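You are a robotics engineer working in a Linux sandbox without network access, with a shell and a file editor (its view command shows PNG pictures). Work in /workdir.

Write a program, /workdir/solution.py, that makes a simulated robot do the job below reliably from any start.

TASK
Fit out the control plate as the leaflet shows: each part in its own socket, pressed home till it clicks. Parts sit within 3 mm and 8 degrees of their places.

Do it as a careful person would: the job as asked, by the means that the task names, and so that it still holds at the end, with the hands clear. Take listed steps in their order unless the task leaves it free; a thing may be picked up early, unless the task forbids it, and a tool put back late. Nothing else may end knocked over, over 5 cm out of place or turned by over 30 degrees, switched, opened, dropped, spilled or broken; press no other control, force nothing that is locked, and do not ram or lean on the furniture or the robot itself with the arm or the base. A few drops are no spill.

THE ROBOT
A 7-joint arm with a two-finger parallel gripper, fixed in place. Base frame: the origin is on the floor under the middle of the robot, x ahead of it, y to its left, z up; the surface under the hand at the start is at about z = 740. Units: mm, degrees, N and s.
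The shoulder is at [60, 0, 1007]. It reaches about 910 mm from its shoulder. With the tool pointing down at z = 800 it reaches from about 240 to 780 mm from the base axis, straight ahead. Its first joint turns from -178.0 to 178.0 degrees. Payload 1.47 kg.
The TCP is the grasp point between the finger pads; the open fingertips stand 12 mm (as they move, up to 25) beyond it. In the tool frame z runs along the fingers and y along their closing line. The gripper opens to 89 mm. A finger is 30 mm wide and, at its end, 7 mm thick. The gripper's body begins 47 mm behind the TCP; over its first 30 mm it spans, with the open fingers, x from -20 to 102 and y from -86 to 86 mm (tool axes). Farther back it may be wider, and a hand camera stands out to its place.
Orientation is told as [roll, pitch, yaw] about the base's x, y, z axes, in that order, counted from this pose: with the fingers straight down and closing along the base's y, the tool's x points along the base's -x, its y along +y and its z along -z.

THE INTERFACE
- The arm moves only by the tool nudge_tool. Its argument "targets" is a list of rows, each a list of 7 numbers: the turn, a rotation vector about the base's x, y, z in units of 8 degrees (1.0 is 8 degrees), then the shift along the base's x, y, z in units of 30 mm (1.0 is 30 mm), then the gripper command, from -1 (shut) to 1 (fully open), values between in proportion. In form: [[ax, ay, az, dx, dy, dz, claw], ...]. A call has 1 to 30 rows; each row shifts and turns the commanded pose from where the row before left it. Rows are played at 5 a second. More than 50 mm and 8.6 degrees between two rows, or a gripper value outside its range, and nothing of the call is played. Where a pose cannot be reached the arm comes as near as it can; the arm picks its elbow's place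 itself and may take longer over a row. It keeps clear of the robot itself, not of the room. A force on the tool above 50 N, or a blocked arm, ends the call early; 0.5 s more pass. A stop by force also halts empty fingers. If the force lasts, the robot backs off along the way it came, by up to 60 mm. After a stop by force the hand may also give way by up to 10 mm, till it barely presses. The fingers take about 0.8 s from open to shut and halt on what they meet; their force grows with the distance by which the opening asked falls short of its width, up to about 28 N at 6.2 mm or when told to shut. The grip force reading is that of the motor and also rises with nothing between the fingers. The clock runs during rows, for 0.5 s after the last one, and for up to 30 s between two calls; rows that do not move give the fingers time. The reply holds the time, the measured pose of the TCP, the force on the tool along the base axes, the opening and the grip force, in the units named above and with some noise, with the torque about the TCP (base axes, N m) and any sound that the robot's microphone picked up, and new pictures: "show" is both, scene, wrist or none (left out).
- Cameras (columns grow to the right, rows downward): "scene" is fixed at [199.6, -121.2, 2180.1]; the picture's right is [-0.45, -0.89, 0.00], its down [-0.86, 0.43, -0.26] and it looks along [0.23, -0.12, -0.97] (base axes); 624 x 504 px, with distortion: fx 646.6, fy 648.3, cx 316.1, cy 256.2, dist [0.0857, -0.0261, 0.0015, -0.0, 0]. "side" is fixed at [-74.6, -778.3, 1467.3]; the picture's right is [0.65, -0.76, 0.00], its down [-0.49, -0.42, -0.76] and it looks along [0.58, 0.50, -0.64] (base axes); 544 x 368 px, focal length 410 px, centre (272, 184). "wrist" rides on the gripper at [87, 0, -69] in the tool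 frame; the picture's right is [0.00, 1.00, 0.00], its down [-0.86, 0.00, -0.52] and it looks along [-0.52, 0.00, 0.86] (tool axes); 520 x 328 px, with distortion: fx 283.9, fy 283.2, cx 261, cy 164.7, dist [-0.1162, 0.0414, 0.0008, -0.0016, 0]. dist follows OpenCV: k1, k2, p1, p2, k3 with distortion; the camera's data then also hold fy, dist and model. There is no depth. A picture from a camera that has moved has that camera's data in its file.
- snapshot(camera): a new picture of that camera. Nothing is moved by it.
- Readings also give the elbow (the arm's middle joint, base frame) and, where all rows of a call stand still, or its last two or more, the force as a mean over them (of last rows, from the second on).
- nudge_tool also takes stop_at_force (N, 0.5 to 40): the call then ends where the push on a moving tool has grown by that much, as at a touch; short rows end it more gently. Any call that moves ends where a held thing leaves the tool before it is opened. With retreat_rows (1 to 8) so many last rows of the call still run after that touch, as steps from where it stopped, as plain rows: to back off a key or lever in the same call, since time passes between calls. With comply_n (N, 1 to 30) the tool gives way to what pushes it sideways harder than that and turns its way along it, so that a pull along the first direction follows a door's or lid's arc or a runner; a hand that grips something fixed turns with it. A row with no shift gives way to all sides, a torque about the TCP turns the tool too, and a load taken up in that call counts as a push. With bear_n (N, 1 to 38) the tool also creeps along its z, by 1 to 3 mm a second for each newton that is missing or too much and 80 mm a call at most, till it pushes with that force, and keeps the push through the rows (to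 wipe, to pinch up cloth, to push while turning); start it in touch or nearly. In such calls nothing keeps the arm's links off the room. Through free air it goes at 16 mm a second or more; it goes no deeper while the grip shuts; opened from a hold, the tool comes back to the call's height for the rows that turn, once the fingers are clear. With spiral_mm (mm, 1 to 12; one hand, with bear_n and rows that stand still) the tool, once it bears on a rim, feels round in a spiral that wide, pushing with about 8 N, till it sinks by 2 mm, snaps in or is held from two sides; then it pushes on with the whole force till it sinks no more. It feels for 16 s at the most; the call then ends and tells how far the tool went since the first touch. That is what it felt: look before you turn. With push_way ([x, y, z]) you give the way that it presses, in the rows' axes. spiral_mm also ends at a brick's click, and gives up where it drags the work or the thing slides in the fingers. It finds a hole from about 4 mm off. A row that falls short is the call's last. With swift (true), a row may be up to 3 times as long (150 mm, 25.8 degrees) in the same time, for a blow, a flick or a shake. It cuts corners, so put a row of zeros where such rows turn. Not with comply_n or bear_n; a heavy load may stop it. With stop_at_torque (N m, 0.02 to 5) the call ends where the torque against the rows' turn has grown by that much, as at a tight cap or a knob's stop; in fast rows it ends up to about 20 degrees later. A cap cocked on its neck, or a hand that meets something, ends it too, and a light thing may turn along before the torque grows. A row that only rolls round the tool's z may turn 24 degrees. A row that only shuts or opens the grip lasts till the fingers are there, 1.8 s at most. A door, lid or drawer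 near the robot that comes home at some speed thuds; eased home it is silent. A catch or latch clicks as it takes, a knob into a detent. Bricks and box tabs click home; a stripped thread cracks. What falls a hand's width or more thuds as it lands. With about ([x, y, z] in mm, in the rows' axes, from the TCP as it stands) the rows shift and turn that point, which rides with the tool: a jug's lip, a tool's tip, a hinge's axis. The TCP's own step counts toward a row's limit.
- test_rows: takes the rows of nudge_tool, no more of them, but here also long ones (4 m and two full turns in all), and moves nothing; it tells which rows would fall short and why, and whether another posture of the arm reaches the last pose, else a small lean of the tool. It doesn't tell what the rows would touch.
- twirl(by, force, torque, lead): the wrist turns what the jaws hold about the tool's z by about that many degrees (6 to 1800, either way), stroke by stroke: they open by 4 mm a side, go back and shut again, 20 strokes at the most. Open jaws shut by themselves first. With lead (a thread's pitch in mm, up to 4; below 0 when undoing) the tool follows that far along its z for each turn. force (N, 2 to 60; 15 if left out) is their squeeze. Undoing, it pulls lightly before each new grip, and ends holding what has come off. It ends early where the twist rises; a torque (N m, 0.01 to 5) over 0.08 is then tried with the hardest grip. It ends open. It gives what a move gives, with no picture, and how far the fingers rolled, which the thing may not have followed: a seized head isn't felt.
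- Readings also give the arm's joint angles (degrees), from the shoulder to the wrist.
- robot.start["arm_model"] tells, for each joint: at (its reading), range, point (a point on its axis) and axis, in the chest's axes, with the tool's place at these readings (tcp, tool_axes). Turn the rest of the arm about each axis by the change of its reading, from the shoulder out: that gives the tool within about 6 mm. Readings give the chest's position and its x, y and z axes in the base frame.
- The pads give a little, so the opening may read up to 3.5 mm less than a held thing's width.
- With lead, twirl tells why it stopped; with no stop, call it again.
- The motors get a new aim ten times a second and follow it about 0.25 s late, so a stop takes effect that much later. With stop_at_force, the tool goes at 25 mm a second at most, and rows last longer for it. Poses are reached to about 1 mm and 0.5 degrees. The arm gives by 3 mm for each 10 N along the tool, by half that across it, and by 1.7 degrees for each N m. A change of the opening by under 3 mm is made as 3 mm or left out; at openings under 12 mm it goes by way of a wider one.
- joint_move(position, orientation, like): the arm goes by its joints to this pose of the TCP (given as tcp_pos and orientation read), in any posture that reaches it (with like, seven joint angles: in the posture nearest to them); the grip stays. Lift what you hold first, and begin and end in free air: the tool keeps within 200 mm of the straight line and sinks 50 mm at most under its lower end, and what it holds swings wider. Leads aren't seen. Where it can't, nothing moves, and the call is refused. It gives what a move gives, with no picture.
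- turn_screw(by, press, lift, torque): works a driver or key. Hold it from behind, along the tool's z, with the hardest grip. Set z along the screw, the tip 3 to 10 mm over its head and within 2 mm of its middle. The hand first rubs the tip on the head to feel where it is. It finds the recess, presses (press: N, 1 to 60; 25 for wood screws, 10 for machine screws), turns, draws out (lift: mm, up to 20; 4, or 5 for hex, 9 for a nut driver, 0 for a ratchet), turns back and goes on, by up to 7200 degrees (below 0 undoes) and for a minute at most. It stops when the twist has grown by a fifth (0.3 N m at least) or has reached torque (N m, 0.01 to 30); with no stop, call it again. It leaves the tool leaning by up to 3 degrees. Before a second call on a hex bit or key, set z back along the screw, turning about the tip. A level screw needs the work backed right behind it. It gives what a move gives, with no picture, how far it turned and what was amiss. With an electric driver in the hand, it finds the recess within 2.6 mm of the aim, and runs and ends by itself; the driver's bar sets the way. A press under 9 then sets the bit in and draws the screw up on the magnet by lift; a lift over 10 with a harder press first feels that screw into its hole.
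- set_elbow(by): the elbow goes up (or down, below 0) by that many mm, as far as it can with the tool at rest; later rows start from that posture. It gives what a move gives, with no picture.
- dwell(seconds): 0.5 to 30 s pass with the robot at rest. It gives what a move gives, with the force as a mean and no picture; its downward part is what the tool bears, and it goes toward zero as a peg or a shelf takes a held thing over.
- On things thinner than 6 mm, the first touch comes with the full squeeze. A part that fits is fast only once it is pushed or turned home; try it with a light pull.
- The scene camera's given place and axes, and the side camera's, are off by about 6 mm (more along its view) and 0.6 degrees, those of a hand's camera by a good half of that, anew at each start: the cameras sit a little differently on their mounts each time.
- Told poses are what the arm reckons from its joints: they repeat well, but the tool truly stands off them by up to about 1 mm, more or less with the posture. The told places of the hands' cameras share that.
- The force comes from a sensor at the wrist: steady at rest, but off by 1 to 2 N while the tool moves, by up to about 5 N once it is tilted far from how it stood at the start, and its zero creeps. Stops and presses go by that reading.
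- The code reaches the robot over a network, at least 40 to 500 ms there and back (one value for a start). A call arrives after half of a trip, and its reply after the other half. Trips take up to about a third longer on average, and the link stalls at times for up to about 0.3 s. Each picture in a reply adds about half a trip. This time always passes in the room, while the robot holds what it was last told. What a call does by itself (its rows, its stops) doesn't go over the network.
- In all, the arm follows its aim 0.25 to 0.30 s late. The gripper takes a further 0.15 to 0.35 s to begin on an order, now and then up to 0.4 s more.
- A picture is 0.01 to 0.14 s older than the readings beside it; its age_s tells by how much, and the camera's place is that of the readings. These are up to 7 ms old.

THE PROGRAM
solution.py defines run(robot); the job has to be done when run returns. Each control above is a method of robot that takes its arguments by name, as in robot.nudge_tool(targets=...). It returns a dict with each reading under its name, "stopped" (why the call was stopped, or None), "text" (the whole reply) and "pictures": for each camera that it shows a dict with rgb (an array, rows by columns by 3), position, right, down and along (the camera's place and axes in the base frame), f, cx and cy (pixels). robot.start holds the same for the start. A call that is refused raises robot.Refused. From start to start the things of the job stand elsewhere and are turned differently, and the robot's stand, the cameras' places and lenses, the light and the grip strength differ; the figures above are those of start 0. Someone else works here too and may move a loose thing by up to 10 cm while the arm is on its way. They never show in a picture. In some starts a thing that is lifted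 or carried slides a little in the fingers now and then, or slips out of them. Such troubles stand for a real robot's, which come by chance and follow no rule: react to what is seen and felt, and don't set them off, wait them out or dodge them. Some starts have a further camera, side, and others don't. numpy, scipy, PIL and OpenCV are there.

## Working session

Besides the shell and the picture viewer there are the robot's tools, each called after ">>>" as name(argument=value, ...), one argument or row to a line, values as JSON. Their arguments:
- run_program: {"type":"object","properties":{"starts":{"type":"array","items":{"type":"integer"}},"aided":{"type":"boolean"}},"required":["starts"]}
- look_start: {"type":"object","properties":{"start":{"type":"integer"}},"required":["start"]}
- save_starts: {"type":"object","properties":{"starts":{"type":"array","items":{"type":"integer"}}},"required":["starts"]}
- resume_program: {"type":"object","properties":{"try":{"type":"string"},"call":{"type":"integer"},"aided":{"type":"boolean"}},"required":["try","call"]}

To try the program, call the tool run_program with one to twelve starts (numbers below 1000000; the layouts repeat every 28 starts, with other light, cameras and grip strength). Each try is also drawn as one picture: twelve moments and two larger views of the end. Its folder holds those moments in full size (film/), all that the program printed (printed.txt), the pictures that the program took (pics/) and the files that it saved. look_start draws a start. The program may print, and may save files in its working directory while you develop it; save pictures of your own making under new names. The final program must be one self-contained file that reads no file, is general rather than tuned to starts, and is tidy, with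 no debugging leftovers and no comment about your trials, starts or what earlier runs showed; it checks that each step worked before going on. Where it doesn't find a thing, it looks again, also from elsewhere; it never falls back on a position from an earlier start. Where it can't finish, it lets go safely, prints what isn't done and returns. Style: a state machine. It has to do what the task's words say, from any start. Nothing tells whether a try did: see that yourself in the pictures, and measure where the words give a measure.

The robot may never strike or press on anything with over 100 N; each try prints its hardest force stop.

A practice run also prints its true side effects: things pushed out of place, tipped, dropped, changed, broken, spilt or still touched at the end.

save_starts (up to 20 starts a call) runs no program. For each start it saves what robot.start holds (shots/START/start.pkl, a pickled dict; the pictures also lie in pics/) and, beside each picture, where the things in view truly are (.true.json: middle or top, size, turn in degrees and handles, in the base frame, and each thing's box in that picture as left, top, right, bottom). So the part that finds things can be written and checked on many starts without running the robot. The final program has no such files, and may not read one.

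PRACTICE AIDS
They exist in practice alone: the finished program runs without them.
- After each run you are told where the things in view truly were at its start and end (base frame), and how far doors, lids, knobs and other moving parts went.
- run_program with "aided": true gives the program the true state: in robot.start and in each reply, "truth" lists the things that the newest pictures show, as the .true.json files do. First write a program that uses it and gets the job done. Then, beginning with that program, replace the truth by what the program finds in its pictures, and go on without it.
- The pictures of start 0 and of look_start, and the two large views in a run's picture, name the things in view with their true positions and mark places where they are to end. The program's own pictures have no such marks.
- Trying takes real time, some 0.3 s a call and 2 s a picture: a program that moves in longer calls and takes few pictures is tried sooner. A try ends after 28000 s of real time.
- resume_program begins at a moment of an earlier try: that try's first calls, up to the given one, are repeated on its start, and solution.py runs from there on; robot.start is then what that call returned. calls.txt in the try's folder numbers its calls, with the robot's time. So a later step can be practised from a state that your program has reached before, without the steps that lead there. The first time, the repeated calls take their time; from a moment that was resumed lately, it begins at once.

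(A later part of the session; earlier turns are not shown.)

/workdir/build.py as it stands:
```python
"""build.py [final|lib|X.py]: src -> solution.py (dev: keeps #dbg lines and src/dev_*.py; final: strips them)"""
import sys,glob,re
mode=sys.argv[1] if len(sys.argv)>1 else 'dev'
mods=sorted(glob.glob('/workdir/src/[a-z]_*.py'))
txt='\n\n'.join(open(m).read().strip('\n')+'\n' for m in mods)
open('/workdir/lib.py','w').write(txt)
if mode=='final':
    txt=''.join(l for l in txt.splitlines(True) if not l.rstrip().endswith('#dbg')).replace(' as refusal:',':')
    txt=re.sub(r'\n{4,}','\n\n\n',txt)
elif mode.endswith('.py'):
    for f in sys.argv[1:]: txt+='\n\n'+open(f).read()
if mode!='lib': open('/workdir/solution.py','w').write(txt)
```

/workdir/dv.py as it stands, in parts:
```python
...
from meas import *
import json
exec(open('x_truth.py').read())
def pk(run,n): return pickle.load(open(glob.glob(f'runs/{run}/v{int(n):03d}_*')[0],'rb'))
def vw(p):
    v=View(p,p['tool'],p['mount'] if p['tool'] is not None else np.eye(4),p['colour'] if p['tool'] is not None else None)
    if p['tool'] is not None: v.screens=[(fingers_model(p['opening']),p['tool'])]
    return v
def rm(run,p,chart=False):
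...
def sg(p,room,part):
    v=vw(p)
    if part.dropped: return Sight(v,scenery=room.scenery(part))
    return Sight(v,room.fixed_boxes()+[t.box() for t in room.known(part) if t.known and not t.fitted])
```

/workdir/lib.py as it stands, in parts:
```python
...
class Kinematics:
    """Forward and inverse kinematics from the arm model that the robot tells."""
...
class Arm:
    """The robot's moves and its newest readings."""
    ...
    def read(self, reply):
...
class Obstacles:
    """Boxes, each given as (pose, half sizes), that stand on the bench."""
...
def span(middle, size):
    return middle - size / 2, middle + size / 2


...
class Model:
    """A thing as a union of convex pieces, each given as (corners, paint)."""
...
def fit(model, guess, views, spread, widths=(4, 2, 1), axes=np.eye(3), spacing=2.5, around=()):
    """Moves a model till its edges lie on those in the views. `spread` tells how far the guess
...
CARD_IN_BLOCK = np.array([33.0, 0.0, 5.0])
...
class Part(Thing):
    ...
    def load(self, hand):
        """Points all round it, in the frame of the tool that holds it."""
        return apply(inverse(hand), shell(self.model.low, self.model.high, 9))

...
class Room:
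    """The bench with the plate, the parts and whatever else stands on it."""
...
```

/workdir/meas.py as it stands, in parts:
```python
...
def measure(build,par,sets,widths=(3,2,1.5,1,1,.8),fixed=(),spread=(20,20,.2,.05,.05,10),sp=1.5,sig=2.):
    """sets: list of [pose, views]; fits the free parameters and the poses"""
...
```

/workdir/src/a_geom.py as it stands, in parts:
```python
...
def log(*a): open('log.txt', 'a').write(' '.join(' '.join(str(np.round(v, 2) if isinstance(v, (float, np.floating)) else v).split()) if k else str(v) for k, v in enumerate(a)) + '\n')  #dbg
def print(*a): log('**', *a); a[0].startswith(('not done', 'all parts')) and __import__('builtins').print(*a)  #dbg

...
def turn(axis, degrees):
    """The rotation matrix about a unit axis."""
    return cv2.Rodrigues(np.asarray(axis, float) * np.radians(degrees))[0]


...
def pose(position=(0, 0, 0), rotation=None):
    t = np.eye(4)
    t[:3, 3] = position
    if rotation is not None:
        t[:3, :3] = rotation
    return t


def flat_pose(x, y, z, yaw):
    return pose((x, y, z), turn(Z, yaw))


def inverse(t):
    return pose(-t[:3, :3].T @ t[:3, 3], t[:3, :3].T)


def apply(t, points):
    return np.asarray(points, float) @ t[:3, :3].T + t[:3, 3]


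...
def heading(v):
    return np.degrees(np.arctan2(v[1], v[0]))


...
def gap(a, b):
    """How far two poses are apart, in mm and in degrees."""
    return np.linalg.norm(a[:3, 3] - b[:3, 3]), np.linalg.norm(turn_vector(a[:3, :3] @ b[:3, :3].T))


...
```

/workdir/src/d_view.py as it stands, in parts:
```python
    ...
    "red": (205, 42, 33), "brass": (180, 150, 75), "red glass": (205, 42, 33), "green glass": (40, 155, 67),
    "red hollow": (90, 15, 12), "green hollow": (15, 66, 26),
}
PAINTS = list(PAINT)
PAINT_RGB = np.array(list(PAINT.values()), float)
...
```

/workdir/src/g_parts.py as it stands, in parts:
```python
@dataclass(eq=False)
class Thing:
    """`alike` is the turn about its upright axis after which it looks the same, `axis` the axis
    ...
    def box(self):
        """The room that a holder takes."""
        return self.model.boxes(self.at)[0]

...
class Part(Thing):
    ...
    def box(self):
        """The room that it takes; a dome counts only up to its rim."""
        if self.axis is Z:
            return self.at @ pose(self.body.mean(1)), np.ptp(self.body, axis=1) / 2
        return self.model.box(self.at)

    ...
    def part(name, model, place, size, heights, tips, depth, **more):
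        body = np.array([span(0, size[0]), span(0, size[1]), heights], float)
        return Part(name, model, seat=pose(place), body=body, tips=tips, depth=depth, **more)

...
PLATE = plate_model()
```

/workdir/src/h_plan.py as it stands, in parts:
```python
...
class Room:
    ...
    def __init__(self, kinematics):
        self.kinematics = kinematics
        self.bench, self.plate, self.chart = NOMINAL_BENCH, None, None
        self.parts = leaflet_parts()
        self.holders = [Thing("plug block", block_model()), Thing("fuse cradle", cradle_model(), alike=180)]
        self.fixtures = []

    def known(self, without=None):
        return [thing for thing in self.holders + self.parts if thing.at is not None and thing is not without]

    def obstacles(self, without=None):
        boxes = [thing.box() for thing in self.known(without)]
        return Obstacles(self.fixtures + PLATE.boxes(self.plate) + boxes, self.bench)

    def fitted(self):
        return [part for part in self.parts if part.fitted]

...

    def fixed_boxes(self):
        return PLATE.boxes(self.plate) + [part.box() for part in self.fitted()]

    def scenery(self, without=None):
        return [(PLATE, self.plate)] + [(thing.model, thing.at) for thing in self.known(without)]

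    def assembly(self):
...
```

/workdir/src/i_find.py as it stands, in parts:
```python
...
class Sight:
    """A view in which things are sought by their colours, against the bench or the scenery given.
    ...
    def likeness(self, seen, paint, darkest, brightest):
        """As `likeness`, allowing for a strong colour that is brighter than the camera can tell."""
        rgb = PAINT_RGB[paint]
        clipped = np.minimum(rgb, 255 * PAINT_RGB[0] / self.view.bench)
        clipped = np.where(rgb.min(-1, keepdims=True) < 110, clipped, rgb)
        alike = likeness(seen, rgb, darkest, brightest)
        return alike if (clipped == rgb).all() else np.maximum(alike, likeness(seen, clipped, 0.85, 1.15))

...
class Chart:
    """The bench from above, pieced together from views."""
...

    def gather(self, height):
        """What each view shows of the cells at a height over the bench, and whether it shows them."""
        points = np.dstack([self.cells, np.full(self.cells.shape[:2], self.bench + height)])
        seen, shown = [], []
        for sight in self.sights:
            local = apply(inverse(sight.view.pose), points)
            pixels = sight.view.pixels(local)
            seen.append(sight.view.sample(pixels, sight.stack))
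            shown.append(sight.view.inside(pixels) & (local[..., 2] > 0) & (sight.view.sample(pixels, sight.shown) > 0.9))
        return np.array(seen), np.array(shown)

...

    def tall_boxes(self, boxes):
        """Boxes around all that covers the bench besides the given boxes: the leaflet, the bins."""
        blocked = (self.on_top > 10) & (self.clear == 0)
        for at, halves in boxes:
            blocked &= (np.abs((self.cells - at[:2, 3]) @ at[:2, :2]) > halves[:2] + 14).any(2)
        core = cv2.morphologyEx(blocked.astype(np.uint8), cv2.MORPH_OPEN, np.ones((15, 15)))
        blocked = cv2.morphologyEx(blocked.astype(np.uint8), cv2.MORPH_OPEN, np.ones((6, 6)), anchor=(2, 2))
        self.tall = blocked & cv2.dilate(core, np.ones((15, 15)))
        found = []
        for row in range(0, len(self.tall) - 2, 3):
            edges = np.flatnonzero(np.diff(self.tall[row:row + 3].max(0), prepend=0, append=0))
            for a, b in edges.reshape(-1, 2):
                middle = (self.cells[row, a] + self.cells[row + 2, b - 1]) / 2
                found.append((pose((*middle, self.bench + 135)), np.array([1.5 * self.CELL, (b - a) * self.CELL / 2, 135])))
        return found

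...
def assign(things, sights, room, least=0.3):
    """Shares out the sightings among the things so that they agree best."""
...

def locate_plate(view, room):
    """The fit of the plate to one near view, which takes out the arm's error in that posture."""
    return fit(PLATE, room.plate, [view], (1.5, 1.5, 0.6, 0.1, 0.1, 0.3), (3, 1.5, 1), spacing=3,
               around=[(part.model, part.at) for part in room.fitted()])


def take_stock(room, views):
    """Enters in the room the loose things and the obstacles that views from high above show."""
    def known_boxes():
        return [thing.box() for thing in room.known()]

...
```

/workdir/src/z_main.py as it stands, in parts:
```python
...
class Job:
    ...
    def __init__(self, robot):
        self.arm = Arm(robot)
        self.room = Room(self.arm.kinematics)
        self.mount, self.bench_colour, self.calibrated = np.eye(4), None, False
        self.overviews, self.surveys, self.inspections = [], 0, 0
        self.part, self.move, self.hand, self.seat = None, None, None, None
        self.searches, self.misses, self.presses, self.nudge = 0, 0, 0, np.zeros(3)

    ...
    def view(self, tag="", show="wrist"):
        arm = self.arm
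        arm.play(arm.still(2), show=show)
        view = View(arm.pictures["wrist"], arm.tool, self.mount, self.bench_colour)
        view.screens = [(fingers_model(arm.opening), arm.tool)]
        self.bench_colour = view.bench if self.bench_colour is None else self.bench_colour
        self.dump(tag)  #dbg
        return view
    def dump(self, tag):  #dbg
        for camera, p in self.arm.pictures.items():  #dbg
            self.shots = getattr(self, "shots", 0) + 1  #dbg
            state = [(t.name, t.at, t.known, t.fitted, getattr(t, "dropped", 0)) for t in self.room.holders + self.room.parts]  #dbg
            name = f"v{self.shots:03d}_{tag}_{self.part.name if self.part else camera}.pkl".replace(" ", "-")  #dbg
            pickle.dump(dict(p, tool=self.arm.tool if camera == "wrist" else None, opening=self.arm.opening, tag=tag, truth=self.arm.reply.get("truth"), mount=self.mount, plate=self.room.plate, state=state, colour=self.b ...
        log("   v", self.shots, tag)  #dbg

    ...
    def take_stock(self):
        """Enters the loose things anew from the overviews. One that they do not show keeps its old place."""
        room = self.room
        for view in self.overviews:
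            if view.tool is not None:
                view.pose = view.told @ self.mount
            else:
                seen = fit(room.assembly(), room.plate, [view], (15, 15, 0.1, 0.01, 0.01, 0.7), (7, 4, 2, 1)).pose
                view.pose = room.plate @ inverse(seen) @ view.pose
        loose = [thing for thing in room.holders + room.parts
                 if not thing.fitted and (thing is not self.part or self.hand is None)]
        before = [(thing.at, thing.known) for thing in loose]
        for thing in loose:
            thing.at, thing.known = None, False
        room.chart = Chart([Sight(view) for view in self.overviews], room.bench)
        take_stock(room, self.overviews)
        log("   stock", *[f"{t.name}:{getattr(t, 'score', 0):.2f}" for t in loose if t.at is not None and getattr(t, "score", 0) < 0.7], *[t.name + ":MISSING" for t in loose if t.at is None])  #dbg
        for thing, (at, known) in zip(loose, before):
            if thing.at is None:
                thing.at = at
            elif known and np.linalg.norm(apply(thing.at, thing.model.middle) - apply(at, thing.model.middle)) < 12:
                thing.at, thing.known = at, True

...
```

View /tmp/m.png

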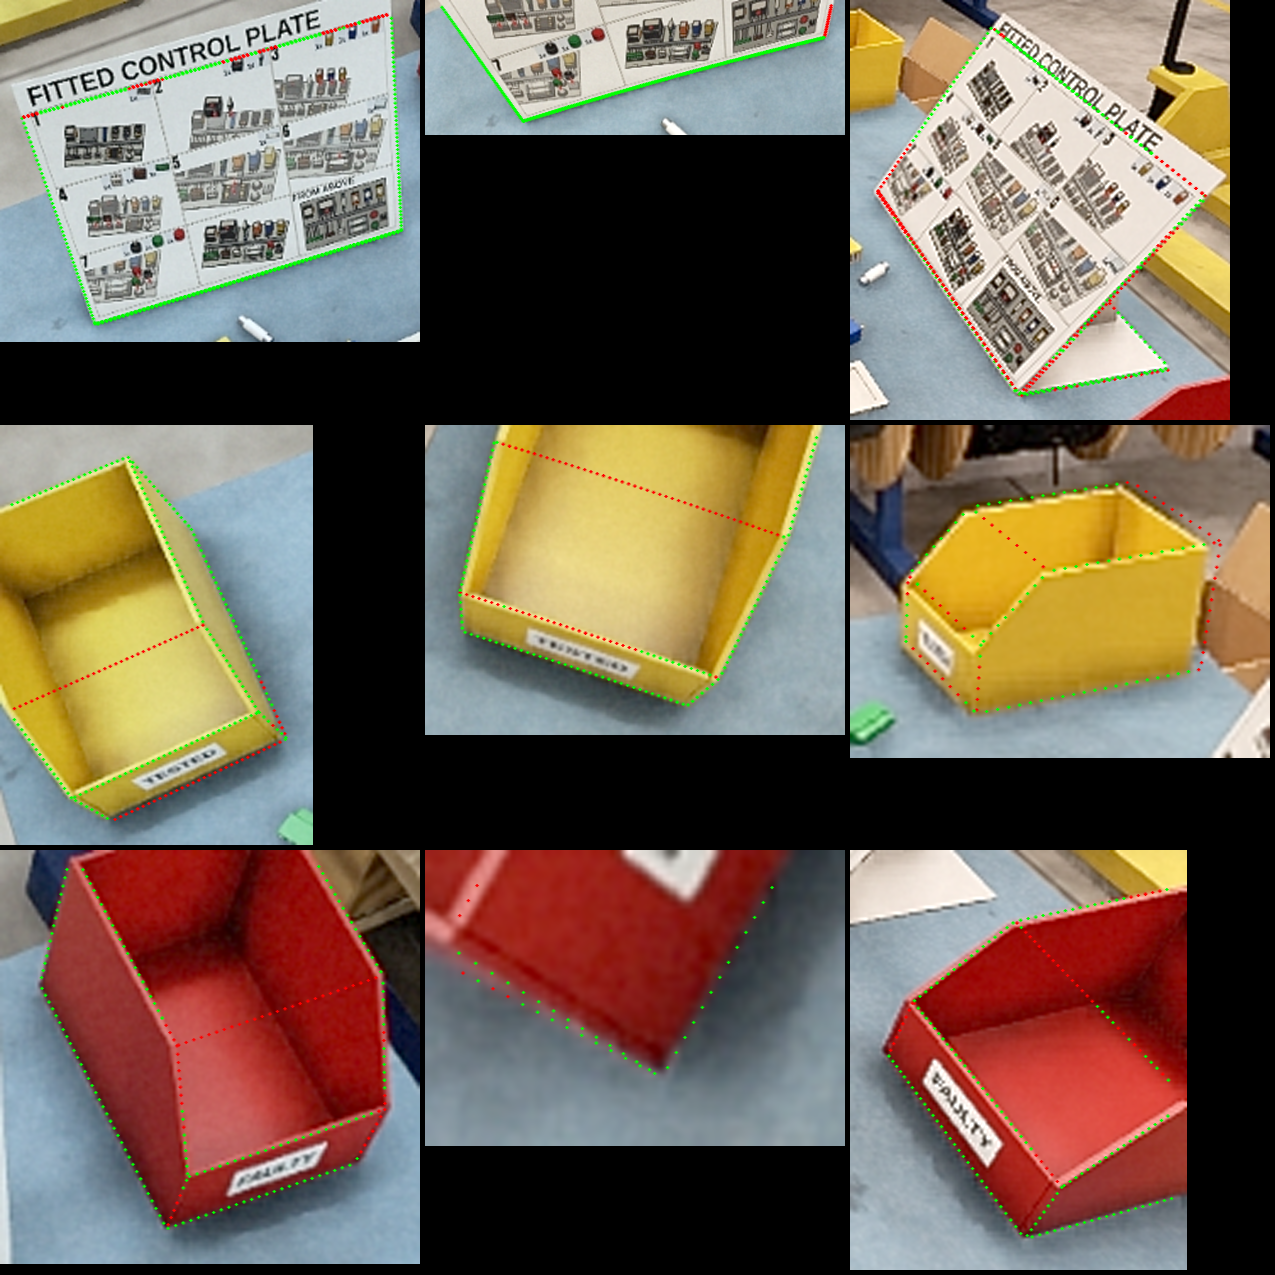

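```bash
cd /workdir && cp -r src src_v2 && python3 - <<'E'
import re
def sub(f,a,b,n=1):
    s=open(f).read(); assert s.count(a)>=1,(f,a); open(f,'w').write(s.replace(a,b) if n==0 else s.replace(a,b,n))
sub('src/d_view.py','''"red hollow": (90, 15, 12),''','''"paper": (200, 196, 182), "red hollow": (90, 15, 12),''')
sub('src/g_parts.py','''@dataclass(eq=False)
class Thing:''','''class Fixture:
    """A tall thing beside the work, from its side profile. Its origin is the middle of its lower front edge."""

    def __init__(self, paint, width, profile):
        self.paint, self.width, self.profile, self.at = paint, width, np.array(profile, float), None
        self.model = Model([(np.array([(x, y, z) for y in span(0, width) for x, z in self.profile]), paint)])

    def boxes(self):
        """Thick slabs behind its front and under its top."""
        found = []
        for a, b in itertools.pairwise(self.profile[:-1]):
            face = self.at @ pose((a[0], 0, a[1]), turn(Y, 90 - heading(b - a)))
            halves = np.array([120, self.width, np.linalg.norm(b - a)]) / 2
            found.append((face @ pose(halves * (1, 0, 1)), halves))
        return found


def bench_fixtures():
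    """The leaflet's board, which leans back, and the two bins."""
    bin_side = ((0, 0), (0, 62), (56, 125), (222, 125), (222, 0))
    return [Fixture("paper", 420, ((0, 2), (141, 267), (3, 0))), Fixture("yellow", 148, bin_side), Fixture("red", 148, bin_side)]


@dataclass(eq=False)
class Thing:''')
sub('src/h_plan.py','''        self.fixtures = []
''','''        self.fixtures, self.strangers = bench_fixtures(), []
''')
sub('src/h_plan.py','''        return Obstacles(self.fixtures + PLATE.boxes(self.plate) + boxes, self.bench)''','''        return Obstacles(self.strangers + self.fixture_boxes() + PLATE.boxes(self.plate) + boxes, self.bench)''')
sub('src/h_plan.py','''    def fixed_boxes(self):
        return PLATE.boxes(self.plate) + [part.box() for part in self.fitted()]

    def scenery(self, without=None):
        return [(PLATE, self.plate)] + [(thing.model, thing.at) for thing in self.known(without)]
''','''    def fixture_boxes(self):
        return [box for fixture in self.fixtures if fixture.at is not None for box in fixture.boxes()]

    def fixed_boxes(self):
        return self.fixture_boxes() + PLATE.boxes(self.plate) + [part.box() for part in self.fitted()]

    def scenery(self, without=None):
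        things = self.fixtures + self.known(without)
        return [(PLATE, self.plate)] + [(thing.model, thing.at) for thing in things if thing.at is not None]
''')
sub('src/i_find.py','''    def tall_boxes(self, boxes):''','''    def fixture_poses(self, fixture):
        """Where a fixture's paint covers the bench over its width, with bare bench before and beside it."""
        seen, shown = self.gather(0)
        painted = (likeness(seen, PAINT_RGB[PAINTS.index(fixture.paint)], 0.4, 1.25) * shown).sum(0) / (shown.sum(0) + 1e-6)
        picture = ((painted + 0.3 - 1.3 * self.clear) * self.top).astype(np.float32)
        grid = np.stack(np.meshgrid(*[np.arange(-52, 53) * self.CELL] * 2, indexing="ij"), -1)
        found = []
        for yaw in range(-60, 61, 3):
            x, y = (grid @ turn(Z, yaw)[:2, :2]).transpose(2, 0, 1)
            inside, near = ((x > -rim) & (x < 90) & (np.abs(y) < fixture.width / 2 + rim) for rim in (0, 25))
            match = cv2.filter2D(picture, -1, (2.0 * inside - near) / near.sum(), borderType=cv2.BORDER_CONSTANT)
            _, best, _, (column, row) = cv2.minMaxLoc(match)
            found.append((best, flat_pose(*self.cells[row, column], self.bench, yaw)))
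        self.found = sorted(found, key=lambda item: -item[0])  #dbg
        return [at for _, at in sorted(found, key=lambda item: -item[0])]

    def tall_boxes(self, boxes):''')
sub('src/i_find.py','''def locate_plate(view, room):''','''def find_fixtures(room, views):
    for fixture in room.fixtures:
        fits = [fit(fixture.model, at, views, (10, 10, 0.1, 0.01, 0.01, 3), (8, 5, 3, 1.5), spacing=5)
                for at in room.chart.fixture_poses(fixture)[:3]]
        found = max(fits, key=lambda found: found.support)
        fixture.dbg = (room.chart.found[0], found)  #dbg
        fixture.at = found.pose if found.support > 0.25 else fixture.at


def locate_plate(view, room):''')
E
python3 build.py lib && cat > fx2.py <<'E'
from dv import *
ims=[];cl=[]
for run in sys.argv[1:]:
    p=pk(run,17); p['fixtures']=[]; room,_=rm(run,p); room.fixtures=bench_fixtures()
    V=[vw(dict(pk(run,n),mount=p['mount'])) for n in range(1,9)]
    for v in V:
        if v.tool is None:
            seen=fit(PLATE,room.plate,[v],(15,15,.1,.01,.01,.7),(7,4,2,1)).pose; v.pose=room.plate@inverse(seen)@v.pose
    room.chart=Chart([Sight(v) for v in V],room.bench); t0=time.time()
    find_fixtures(room,V)
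    print(run,'%.1fs'%(time.time()-t0),*['| %.2f (%d %d %d) d%.0f %.1f s%.2f n%d'%(f.dbg[0][0],*f.dbg[1].pose[:2,3],heading(f.dbg[1].pose[:3,0]),*gap(f.dbg[0][1],f.dbg[1].pose),f.dbg[1].support,f.dbg[1].points) for f in room.fixtures])
    im=cv2.cvtColor(((room.chart.clear*150+room.chart.top*60)).astype(np.uint8),cv2.COLOR_GRAY2BGR)
    for f in room.fixtures:
        c=apply(f.dbg[1].pose,f.model.corners); cv2.polylines(im,[cv2.convexHull(((c[:,:2]-(120,-950))/5)[:,::-1].round().astype(np.int32))],True,(0,0,255),1)
    cl.append(im[::-1,::-1])
while len(cl)%4: cl.append(0*cl[0])
cv2.imwrite('/tmp/m.png',np.vstack([np.hstack(cl[k:k+4]) for k in range(0,len(cl),4)]))
E
timeout 500 python3 fx2.py 014_start{3,4,5,6,7,8,9,11} 013_start{2,16,22} 011_start{10,23}
```

```text
014_start3 1.0s | 0.96 (779 -107 3) d8 0.1 s0.55 n479 | 0.79 (778 371 2) d11 6.1 s0.67 n284 | 0.78 (778 -551 -4) d14 1.1 s0.68 n304
014_start4 0.9s | 0.99 (815 -70 -3) d1 0.8 s0.39 n449 | 0.79 (776 323 0) d15 5.5 s0.27 n294 | 0.77 (780 -593 -4) d19 7.2 s0.42 n306
014_start5 0.9s | 1.00 (766 206 -3) d2 0.4 s0.56 n454 | 0.80 (730 673 3) d6 0.5 s0.60 n291 | 0.73 (729 -252 -3) d10 2.2 s0.67 n332
014_start6 0.9s | 0.97 (791 158 1) d4 1.5 s0.51 n475 | 0.84 (778 622 3) d8 2.9 s0.69 n186 | 0.73 (780 -300 -3) d36 3.5 s0.60 n252
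014_start7 0.9s | 0.98 (823 64 0) d7 0.0 s0.50 n390 | 0.87 (778 519 2) d13 0.2 s0.51 n288 | 0.63 (780 -400 -3) d11 2.0 s0.67 n345
014_start8 0.9s | 1.02 (766 -323 -2) d2 0.2 s0.59 n415 | 0.82 (732 224 2) d7 0.1 s0.67 n214 | 0.80 (730 -702 -4) d6 1.8 s0.66 n248
014_start9 1.0s | 0.97 (811 -300 -5) d9 0.4 s0.56 n404 | 0.88 (781 224 2) d1 0.3 s0.60 n369 | 0.78 (780 -701 -4) d6 1.7 s0.74 n250
014_start11 1.0s | 0.92 (765 -161 -1) d6 1.9 s0.42 n489 | 0.80 (736 274 2) d15 6.1 s0.53 n220 | 0.75 (731 -653 -4) d14 4.2 s0.68 n159
013_start2 1.0s | 0.98 (749 -133 1) d1 1.1 s0.52 n591 | 0.76 (730 273 3) d13 5.9 s0.78 n288 | 0.71 (730 -650 -3) d15 3.8 s0.80 n217
013_start16 0.9s | 0.94 (801 -164 -4) d6 1.4 s0.46 n460 | 0.85 (778 374 3) d10 2.7 s0.66 n302 | 0.91 (779 -550 -4) d6 1.2 s0.77 n229
013_start22 0.9s | 1.00 (754 -98 -4) d1 1.0 s0.45 n548 | 0.83 (729 372 3) d5 0.2 s0.65 n269 | 0.85 (729 -548 -3) d8 0.9 s0.60 n350Traceback (most recent call last):
  File "/workdir/fx2.py", line 4, in <module>
    p=pk(run,17); p['fixtures']=[]; room,_=rm(run,p); room.fixtures=bench_fixtures()
  File "/workdir/dv.py", line 5, in pk
    def pk(run,n): return pickle.load(open(glob.glob(f'runs/{run}/v{int(n):03d}_*')[0],'rb'))
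                                           ~~~~~~~~~~~~~~~~~~~~~~~~~~~~~~~~~~~~~~~~^^^
IndexError: list index out of range
```

View /tmp/m.png

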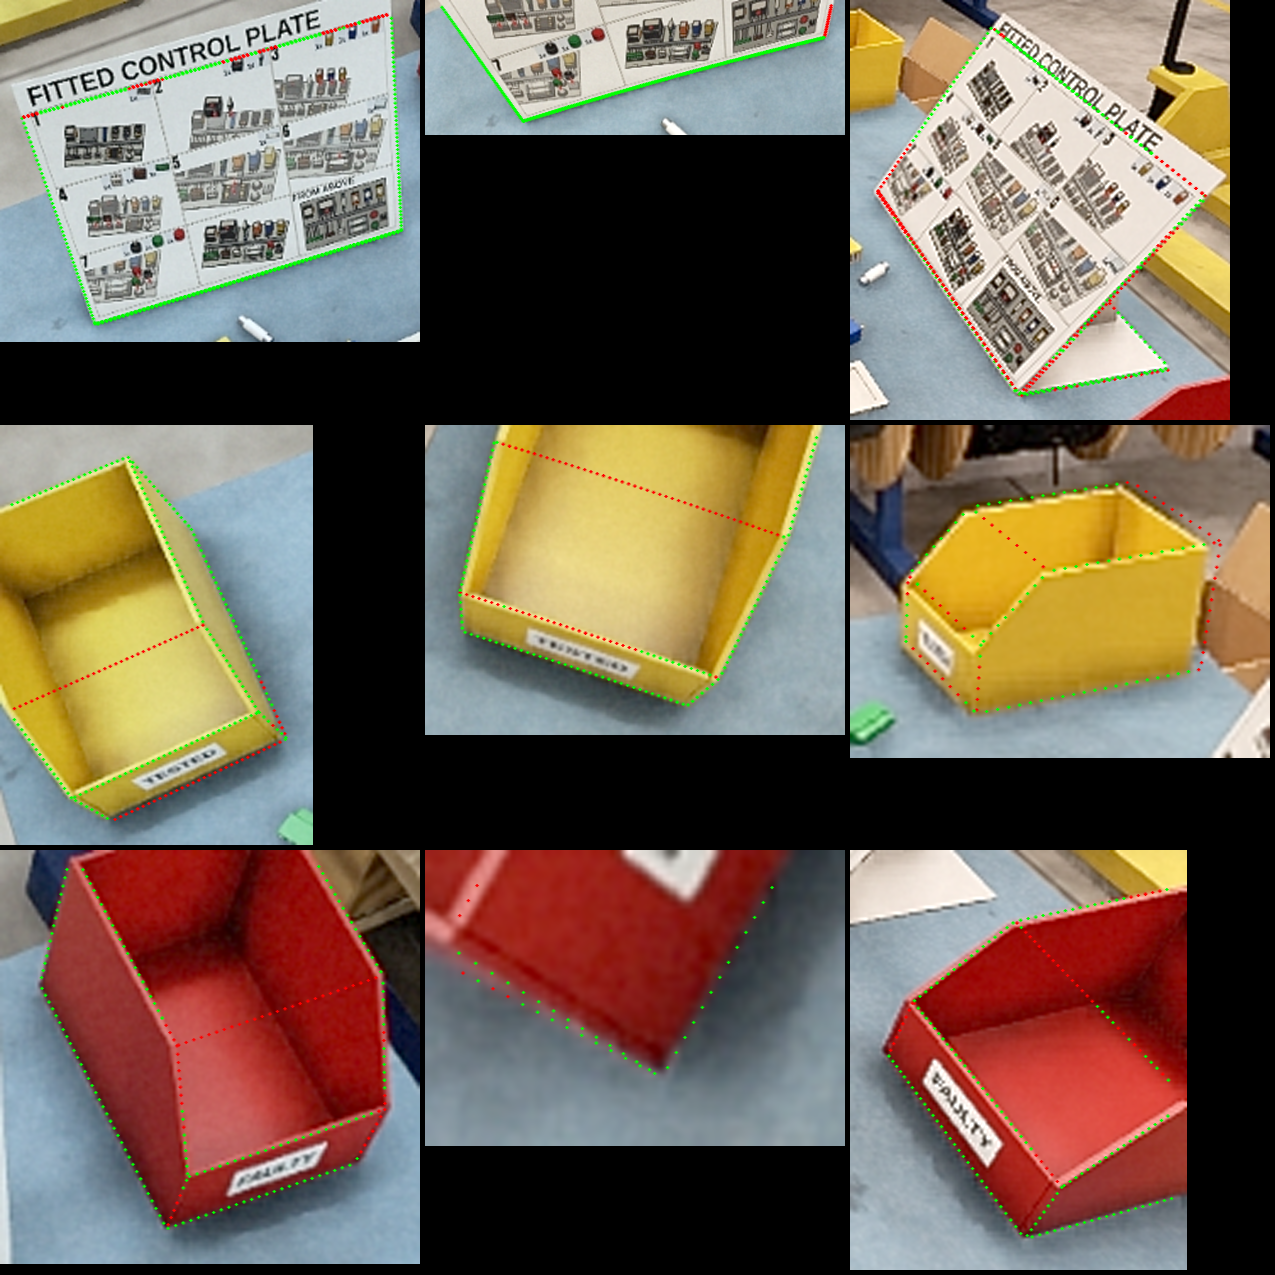

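```bash
cd /workdir && cat >> fx2.py <<'E'
E
sed -i 's|^    cl.append(im\[::-1,::-1\])|    cl.append(im[::-1,::-1]); ims+=[cv2.resize(draw(room.fixtures[0].model,room.fixtures[0].dbg[1].pose,v,1,[0,0,v.width,v.height]),(380,300)) for v in (V[0],max(V[1:4],key=lambda v:len(Outline(room.fixtures[0].model,room.fixtures[0].dbg[1].pose,v,2).points)))] if len(ims)<8 else []|; s|^while len(cl)%4: cl.append(0\*cl\[0\])|while len(cl)%4: cl.append(0*cl[0])\ncl+=ims|' fx2.py; timeout 500 python3 fx2.py 014_start{4,11,3,9,5,6,7,8} >/dev/null
```

```text
(no output)
```

View /tmp/m.png

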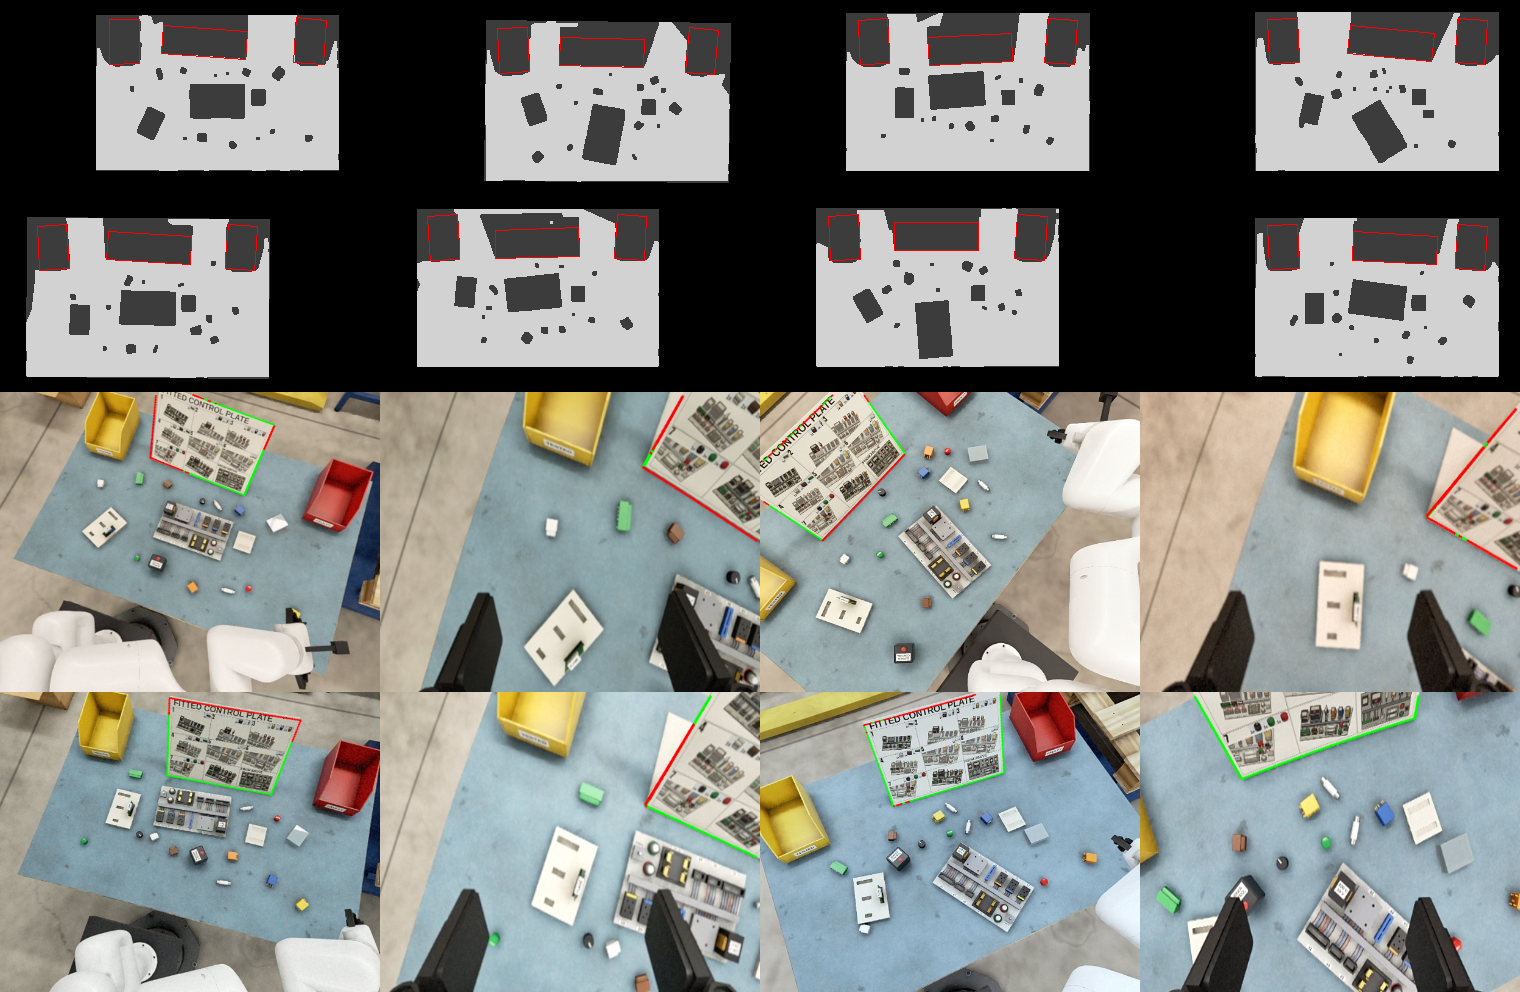

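```bash
cd /workdir && cat > fx3.py <<'E'
from dv import *
run='014_start9'; p=pk(run,17); old=p['fixtures']; p['fixtures']=[]; room,_=rm(run,p)
V=[vw(dict(pk(run,n),mount=p['mount'])) for n in range(1,9)]
for v in V:
    if v.tool is None:
        seen=fit(PLATE,room.plate,[v],(15,15,.1,.01,.01,.7),(7,4,2,1)).pose; v.pose=room.plate@inverse(seen)@v.pose
ch=Chart([Sight(v) for v in V],room.bench)
new=ch.tall_boxes([PLATE.box(room.plate)]+[t.box() for t in room.known()])
print(len(old),len(new)); print([(a[:2,3].round().tolist(),h[1]) for a,h in old[-6:]]); print([(a[:2,3].round().tolist(),h[1]) for a,h in new[-6:]])
seen,shown=ch.gather(0)
ims=[(shown[k]*(60+190*(seen[k,...,3]>.5))).astype(np.uint8)[::-1,::-1] for k in range(8)]+[ch.tall[::-1,::-1]*200]
cv2.imwrite('/tmp/m.png',np.vstack([np.hstack(ims[k:k+3]) for k in (0,3,6)]))
E
timeout 100 python3 fx3.py
```

```text
50 50
[([1010.0, -745.0], np.float64(97.5)), ([1010.0, -458.0], np.float64(155.0)), ([1010.0, 255.0], np.float64(102.5)), ([1025.0, -750.0], np.float64(92.5)), ([1025.0, -465.0], np.float64(147.5)), ([1025.0, 258.0], np.float64(100.0))]
[([1010.0, -745.0], np.float64(97.5)), ([1010.0, -458.0], np.float64(155.0)), ([1010.0, 255.0], np.float64(102.5)), ([1025.0, -750.0], np.float64(92.5)), ([1025.0, -465.0], np.float64(147.5)), ([1025.0, 258.0], np.float64(100.0))]
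```

View /tmp/m.png

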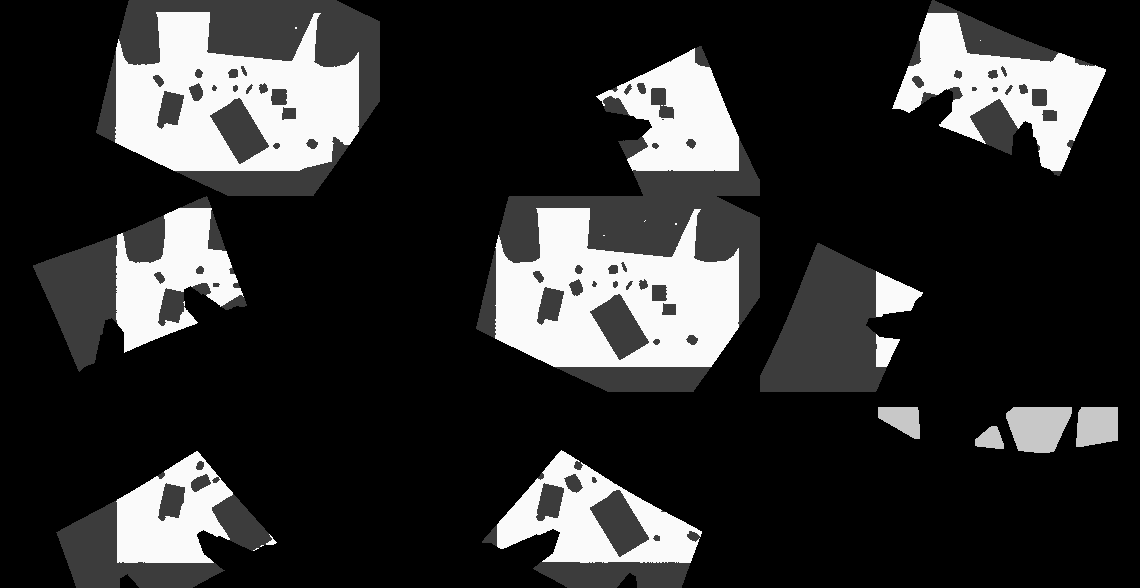

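```bash
cd /workdir && cat > ed.py <<'E'
def sub(f,a,b):
    f='/workdir/src/'+f; s=open(f).read(); assert s.count(a)==1,(f,s.count(a),a); open(f,'w').write(s.replace(a,b))
def cut(f,a,b,new):
    """replace from the start of a up to (not including) b"""
    f='/workdir/src/'+f; s=open(f).read(); assert s.count(a)==1,(f,s.count(a),a); i=s.index(a); j=s.index(b,i+len(a)) if b else len(s); open(f,'w').write(s[:i]+new+s[j:])
E
python3 - <<'E'
from ed import *
cut('i_find.py','    def gather(self, height):','        points =','''    def gather(self, height, sights=None):
        """What each view shows of the cells at a height over the bench, and whether it shows them."""
''')
sub('i_find.py','        for sight in self.sights:\n            local','        for sight in sights or self.sights:\n            local')
cut('i_find.py','    def tall_boxes(self, boxes):','        core =','''    def tall_boxes(self, sights):
        """Boxes around any large thing on the bench that is not hidden from the sights."""
        blocked = (self.on_top > 10) & (self.clear == 0) & self.gather(0, sights)[1].any(0)
''')
cut('i_find.py','def find_fixtures(room, views):','def locate_plate','''def find_fixtures(room, views):
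    """Places the leaflet and the bins, in the end by the hand's camera alone."""
    for fixture in room.fixtures:
        found = max((fit(fixture.model, at, views, (10, 10, 0.1, 0.01, 0.01, 3), (8, 5, 3), spacing=5)
                     for at in room.chart.fixture_poses(fixture)[:3]), key=lambda found: found.support)
        near = fit(fixture.model, found.pose, [view for view in views if view.tool is not None],
                   (2, 2, 0.1, 0.01, 0.01, 0.5), (5, 3, 1.5), spacing=5)
        fixture.dbg = (room.chart.found[0], found, near)  #dbg
        if max(found.support, near.support) > 0.25:
            fixture.at = near.pose


''')
cut('i_find.py','    def known_boxes():','@dataclass\nclass Found','''    def unexplained():
        return [Sight(view, room.fixed_boxes() + [thing.box() for thing in room.known()]) for view in views]

    find_fixtures(room, views)
    assign([holder for holder in room.holders if holder.at is None], unexplained(), room, 0.45)
    card = next(part for part in room.parts if not part.stands)
    if card.at is None and not card.dropped and room.holders[0].at is not None:
        card.at = room.holders[0].at @ pose(CARD_IN_BLOCK)
    sights = unexplained()
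    room.chart.tall_boxes(sights)
    assign([part for part in room.parts if part.at is None and (part.stands or part.dropped)], sights, room)
    room.strangers = room.chart.tall_boxes(unexplained())


''')
sub('z_main.py','fixtures=self.room.fixtures,','strangers=self.room.strangers, fixed=[f.at for f in self.room.fixtures],')
sub('z_main.py','''        self.arm = Arm(robot)
''','''        self.arm = Arm(robot)
        pickle.dump(dict(robot.start, pictures=None), open("start.pkl", "wb"))  #dbg
''')
sub('z_main.py','''        for thing, (at, known) in zip(loose, before):''','''        log("   fixtures", *[f"{f.dbg[1].support:.2f}/{f.dbg[2].support:.2f}" for f in room.fixtures], "strangers", len(room.strangers))  #dbg
        for thing, (at, known) in zip(loose, before):''')
E
python3 build.py lib; python3 - <<'E'
s=open('/workdir/dv.py').read()
a=s.index('def rm('); b=s.index('def sg(')
s=s[:a]+'''def surveys(run,mount,plate):
    V=[vw(dict(pk(run,n),mount=mount)) for n in range(1,9)]
    for v in V:
        if v.tool is None:
            seen=fit(PLATE,plate,[v],(15,15,.1,.01,.01,.7),(7,4,2,1)).pose; v.pose=plate@inverse(seen)@v.pose
    return V
def rm(run,p,chart=False):
    s=int(run.split('start')[1].split('_')[0])%28
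    f=f'runs/{run}/start.pkl'; f=f if os.path.exists(f) else f'shots/{s}/start.pkl'
    room=Room(Kinematics(pickle.load(open(f,'rb')))); room.plate=p['plate']; room.strangers=p.get('strangers',[])
    for t,at in zip(room.fixtures,p.get('fixed',[])): t.at=at
    if room.plate is not None: room.bench=room.plate[2,3]
    st={s[0]:s for s in p['state']}
    for t in room.holders+room.parts:
        _,t.at,t.known,t.fitted,d=st[t.name]
        if t in room.parts: t.dropped=bool(d)
    if chart:
        V=room.views=surveys(run,p['mount'],room.plate)
        room.chart=Chart([Sight(v) for v in V],room.bench)
        if 'fixed' not in p: find_fixtures(room,V)
    return room,next((q for q in room.parts if q.name==p['part']),None)
'''+s[b:]
open('/workdir/dv.py','w').write(s.replace('import json','import json,os'))
E
cat > fx4.py <<'E'
from dv import *
sets=[];B=[]
for run in sys.argv[1:]:
    room,_=rm(run,pk(run,17),True); V=room.views
    print(run,*['| (%d %d %.1f) d%.0f %.1f s%.2f/%.2f n%d'%(*f.at[:2,3],heading(f.at[:3,0]),*gap(f.dbg[1].pose,f.at),f.dbg[1].support,f.dbg[2].support,f.dbg[2].points) for f in room.fixtures], len(room.chart.tall_boxes([Sight(v,room.fixed_boxes()+[t.box() for t in room.known()]) for v in V])))
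    sets.append([room.fixtures[0].at,[v for v in V if v.tool is not None]+[V[0]]]); B.append([room.fixtures[1].at,[v for v in V if v.tool is not None]+[V[0]]])
def leaf(q): return [(np.array([(x,y,z) for y in span(0,q['w']) for x,z in((0,2),(q['d'],q['h']),(3,0))]),'paper')]
measure(leaf,dict(w=420,d=141,h=267),sets,(4,3,2,1.5,1),sig=10,sp=4)
measure(lambda q:[(np.array([(x,y,z) for y in(-q['w']/2,q['w']/2) for x,z in((0,0),(0,q['f']),(q['c'],q['h']),(q['l'],q['h']),(q['l'],0))]),'yellow')],dict(w=148,f=62,c=56,h=125,l=222),B,(4,3,2,1.5,1),sig=10,sp=4)
E
timeout 500 python3 fx4.py 014_start{3,4,5,6,7,8,9,11} 013_start{2,16,22}
```

```text
014_start3 | (779 -107 3.0) d1 0.4 s0.53/0.59 n218 | (778 373 3.0) d1 0.2 s0.67/0.76 n74 | (778 -551 -3.8) d1 0.0 s0.64/0.77 n62 0
014_start4 | (818 -71 -3.7) d2 0.5 s0.37/0.53 n177 | (780 323 2.6) d3 1.4 s0.19/0.69 n84 | (781 -601 -3.7) d7 0.3 s0.41/0.79 n48 0
014_start5 | (766 205 -3.2) d1 0.1 s0.55/0.53 n237 | (729 672 3.4) d2 0.1 s0.60/0.70 n88 | (729 -252 -4.1) d1 0.2 s0.67/0.74 n123 0
014_start6 | (791 158 1.5) d2 0.2 s0.41/0.53 n222 | (778 623 3.0) d1 0.0 s0.68/0.72 n52 | (779 -300 -3.7) d1 0.3 s0.58/0.78 n78 0
014_start7 | (824 64 -0.3) d1 0.6 s0.48/0.56 n175 | (780 524 2.4) d4 0.0 s0.49/0.71 n67 | (780 -400 -4.0) d1 0.3 s0.61/0.77 n71 0
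014_start8 | (766 -323 -2.6) d0 0.1 s0.57/0.62 n179 | (731 224 2.9) d1 0.0 s0.66/0.74 n137 | (731 -702 -4.4) d1 0.3 s0.66/0.61 n77 0
014_start9 | (811 -300 -5.6) d0 0.0 s0.56/0.61 n142 | (780 223 2.9) d1 0.1 s0.59/0.68 n118 | (781 -702 -4.3) d2 0.1 s0.74/0.77 n27 0
014_start11 | (765 -160 -1.1) d1 0.0 s0.40/0.46 n240 | (730 274 2.8) d5 0.1 s0.48/0.68 n110 | (731 -652 -4.5) d1 0.1 s0.67/0.55 n87 0
013_start2 | (749 -132 1.9) d2 0.3 s0.47/0.54 n256 | (729 273 3.0) d0 0.0 s0.77/0.75 n114 | (730 -650 -4.0) d0 0.2 s0.80/0.72 n87 0
013_start16 | (801 -164 -4.4) d0 0.1 s0.46/0.46 n215 | (778 373 3.3) d1 0.0 s0.66/0.75 n74 | (779 -551 -4.0) d0 0.1 s0.77/0.75 n59 0
013_start22 | (754 -99 -3.9) d0 0.1 s0.46/0.57 n239 | (729 372 3.0) d1 0.1 s0.65/0.67 n125 | (730 -551 -3.7) d3 0.2 s0.58/0.72 n120 0
w=421.00  d=146.90?  h=264.04?
w=150.36?  f=59.07?  c=59.54?  h=119.29?  l=221.98?
```

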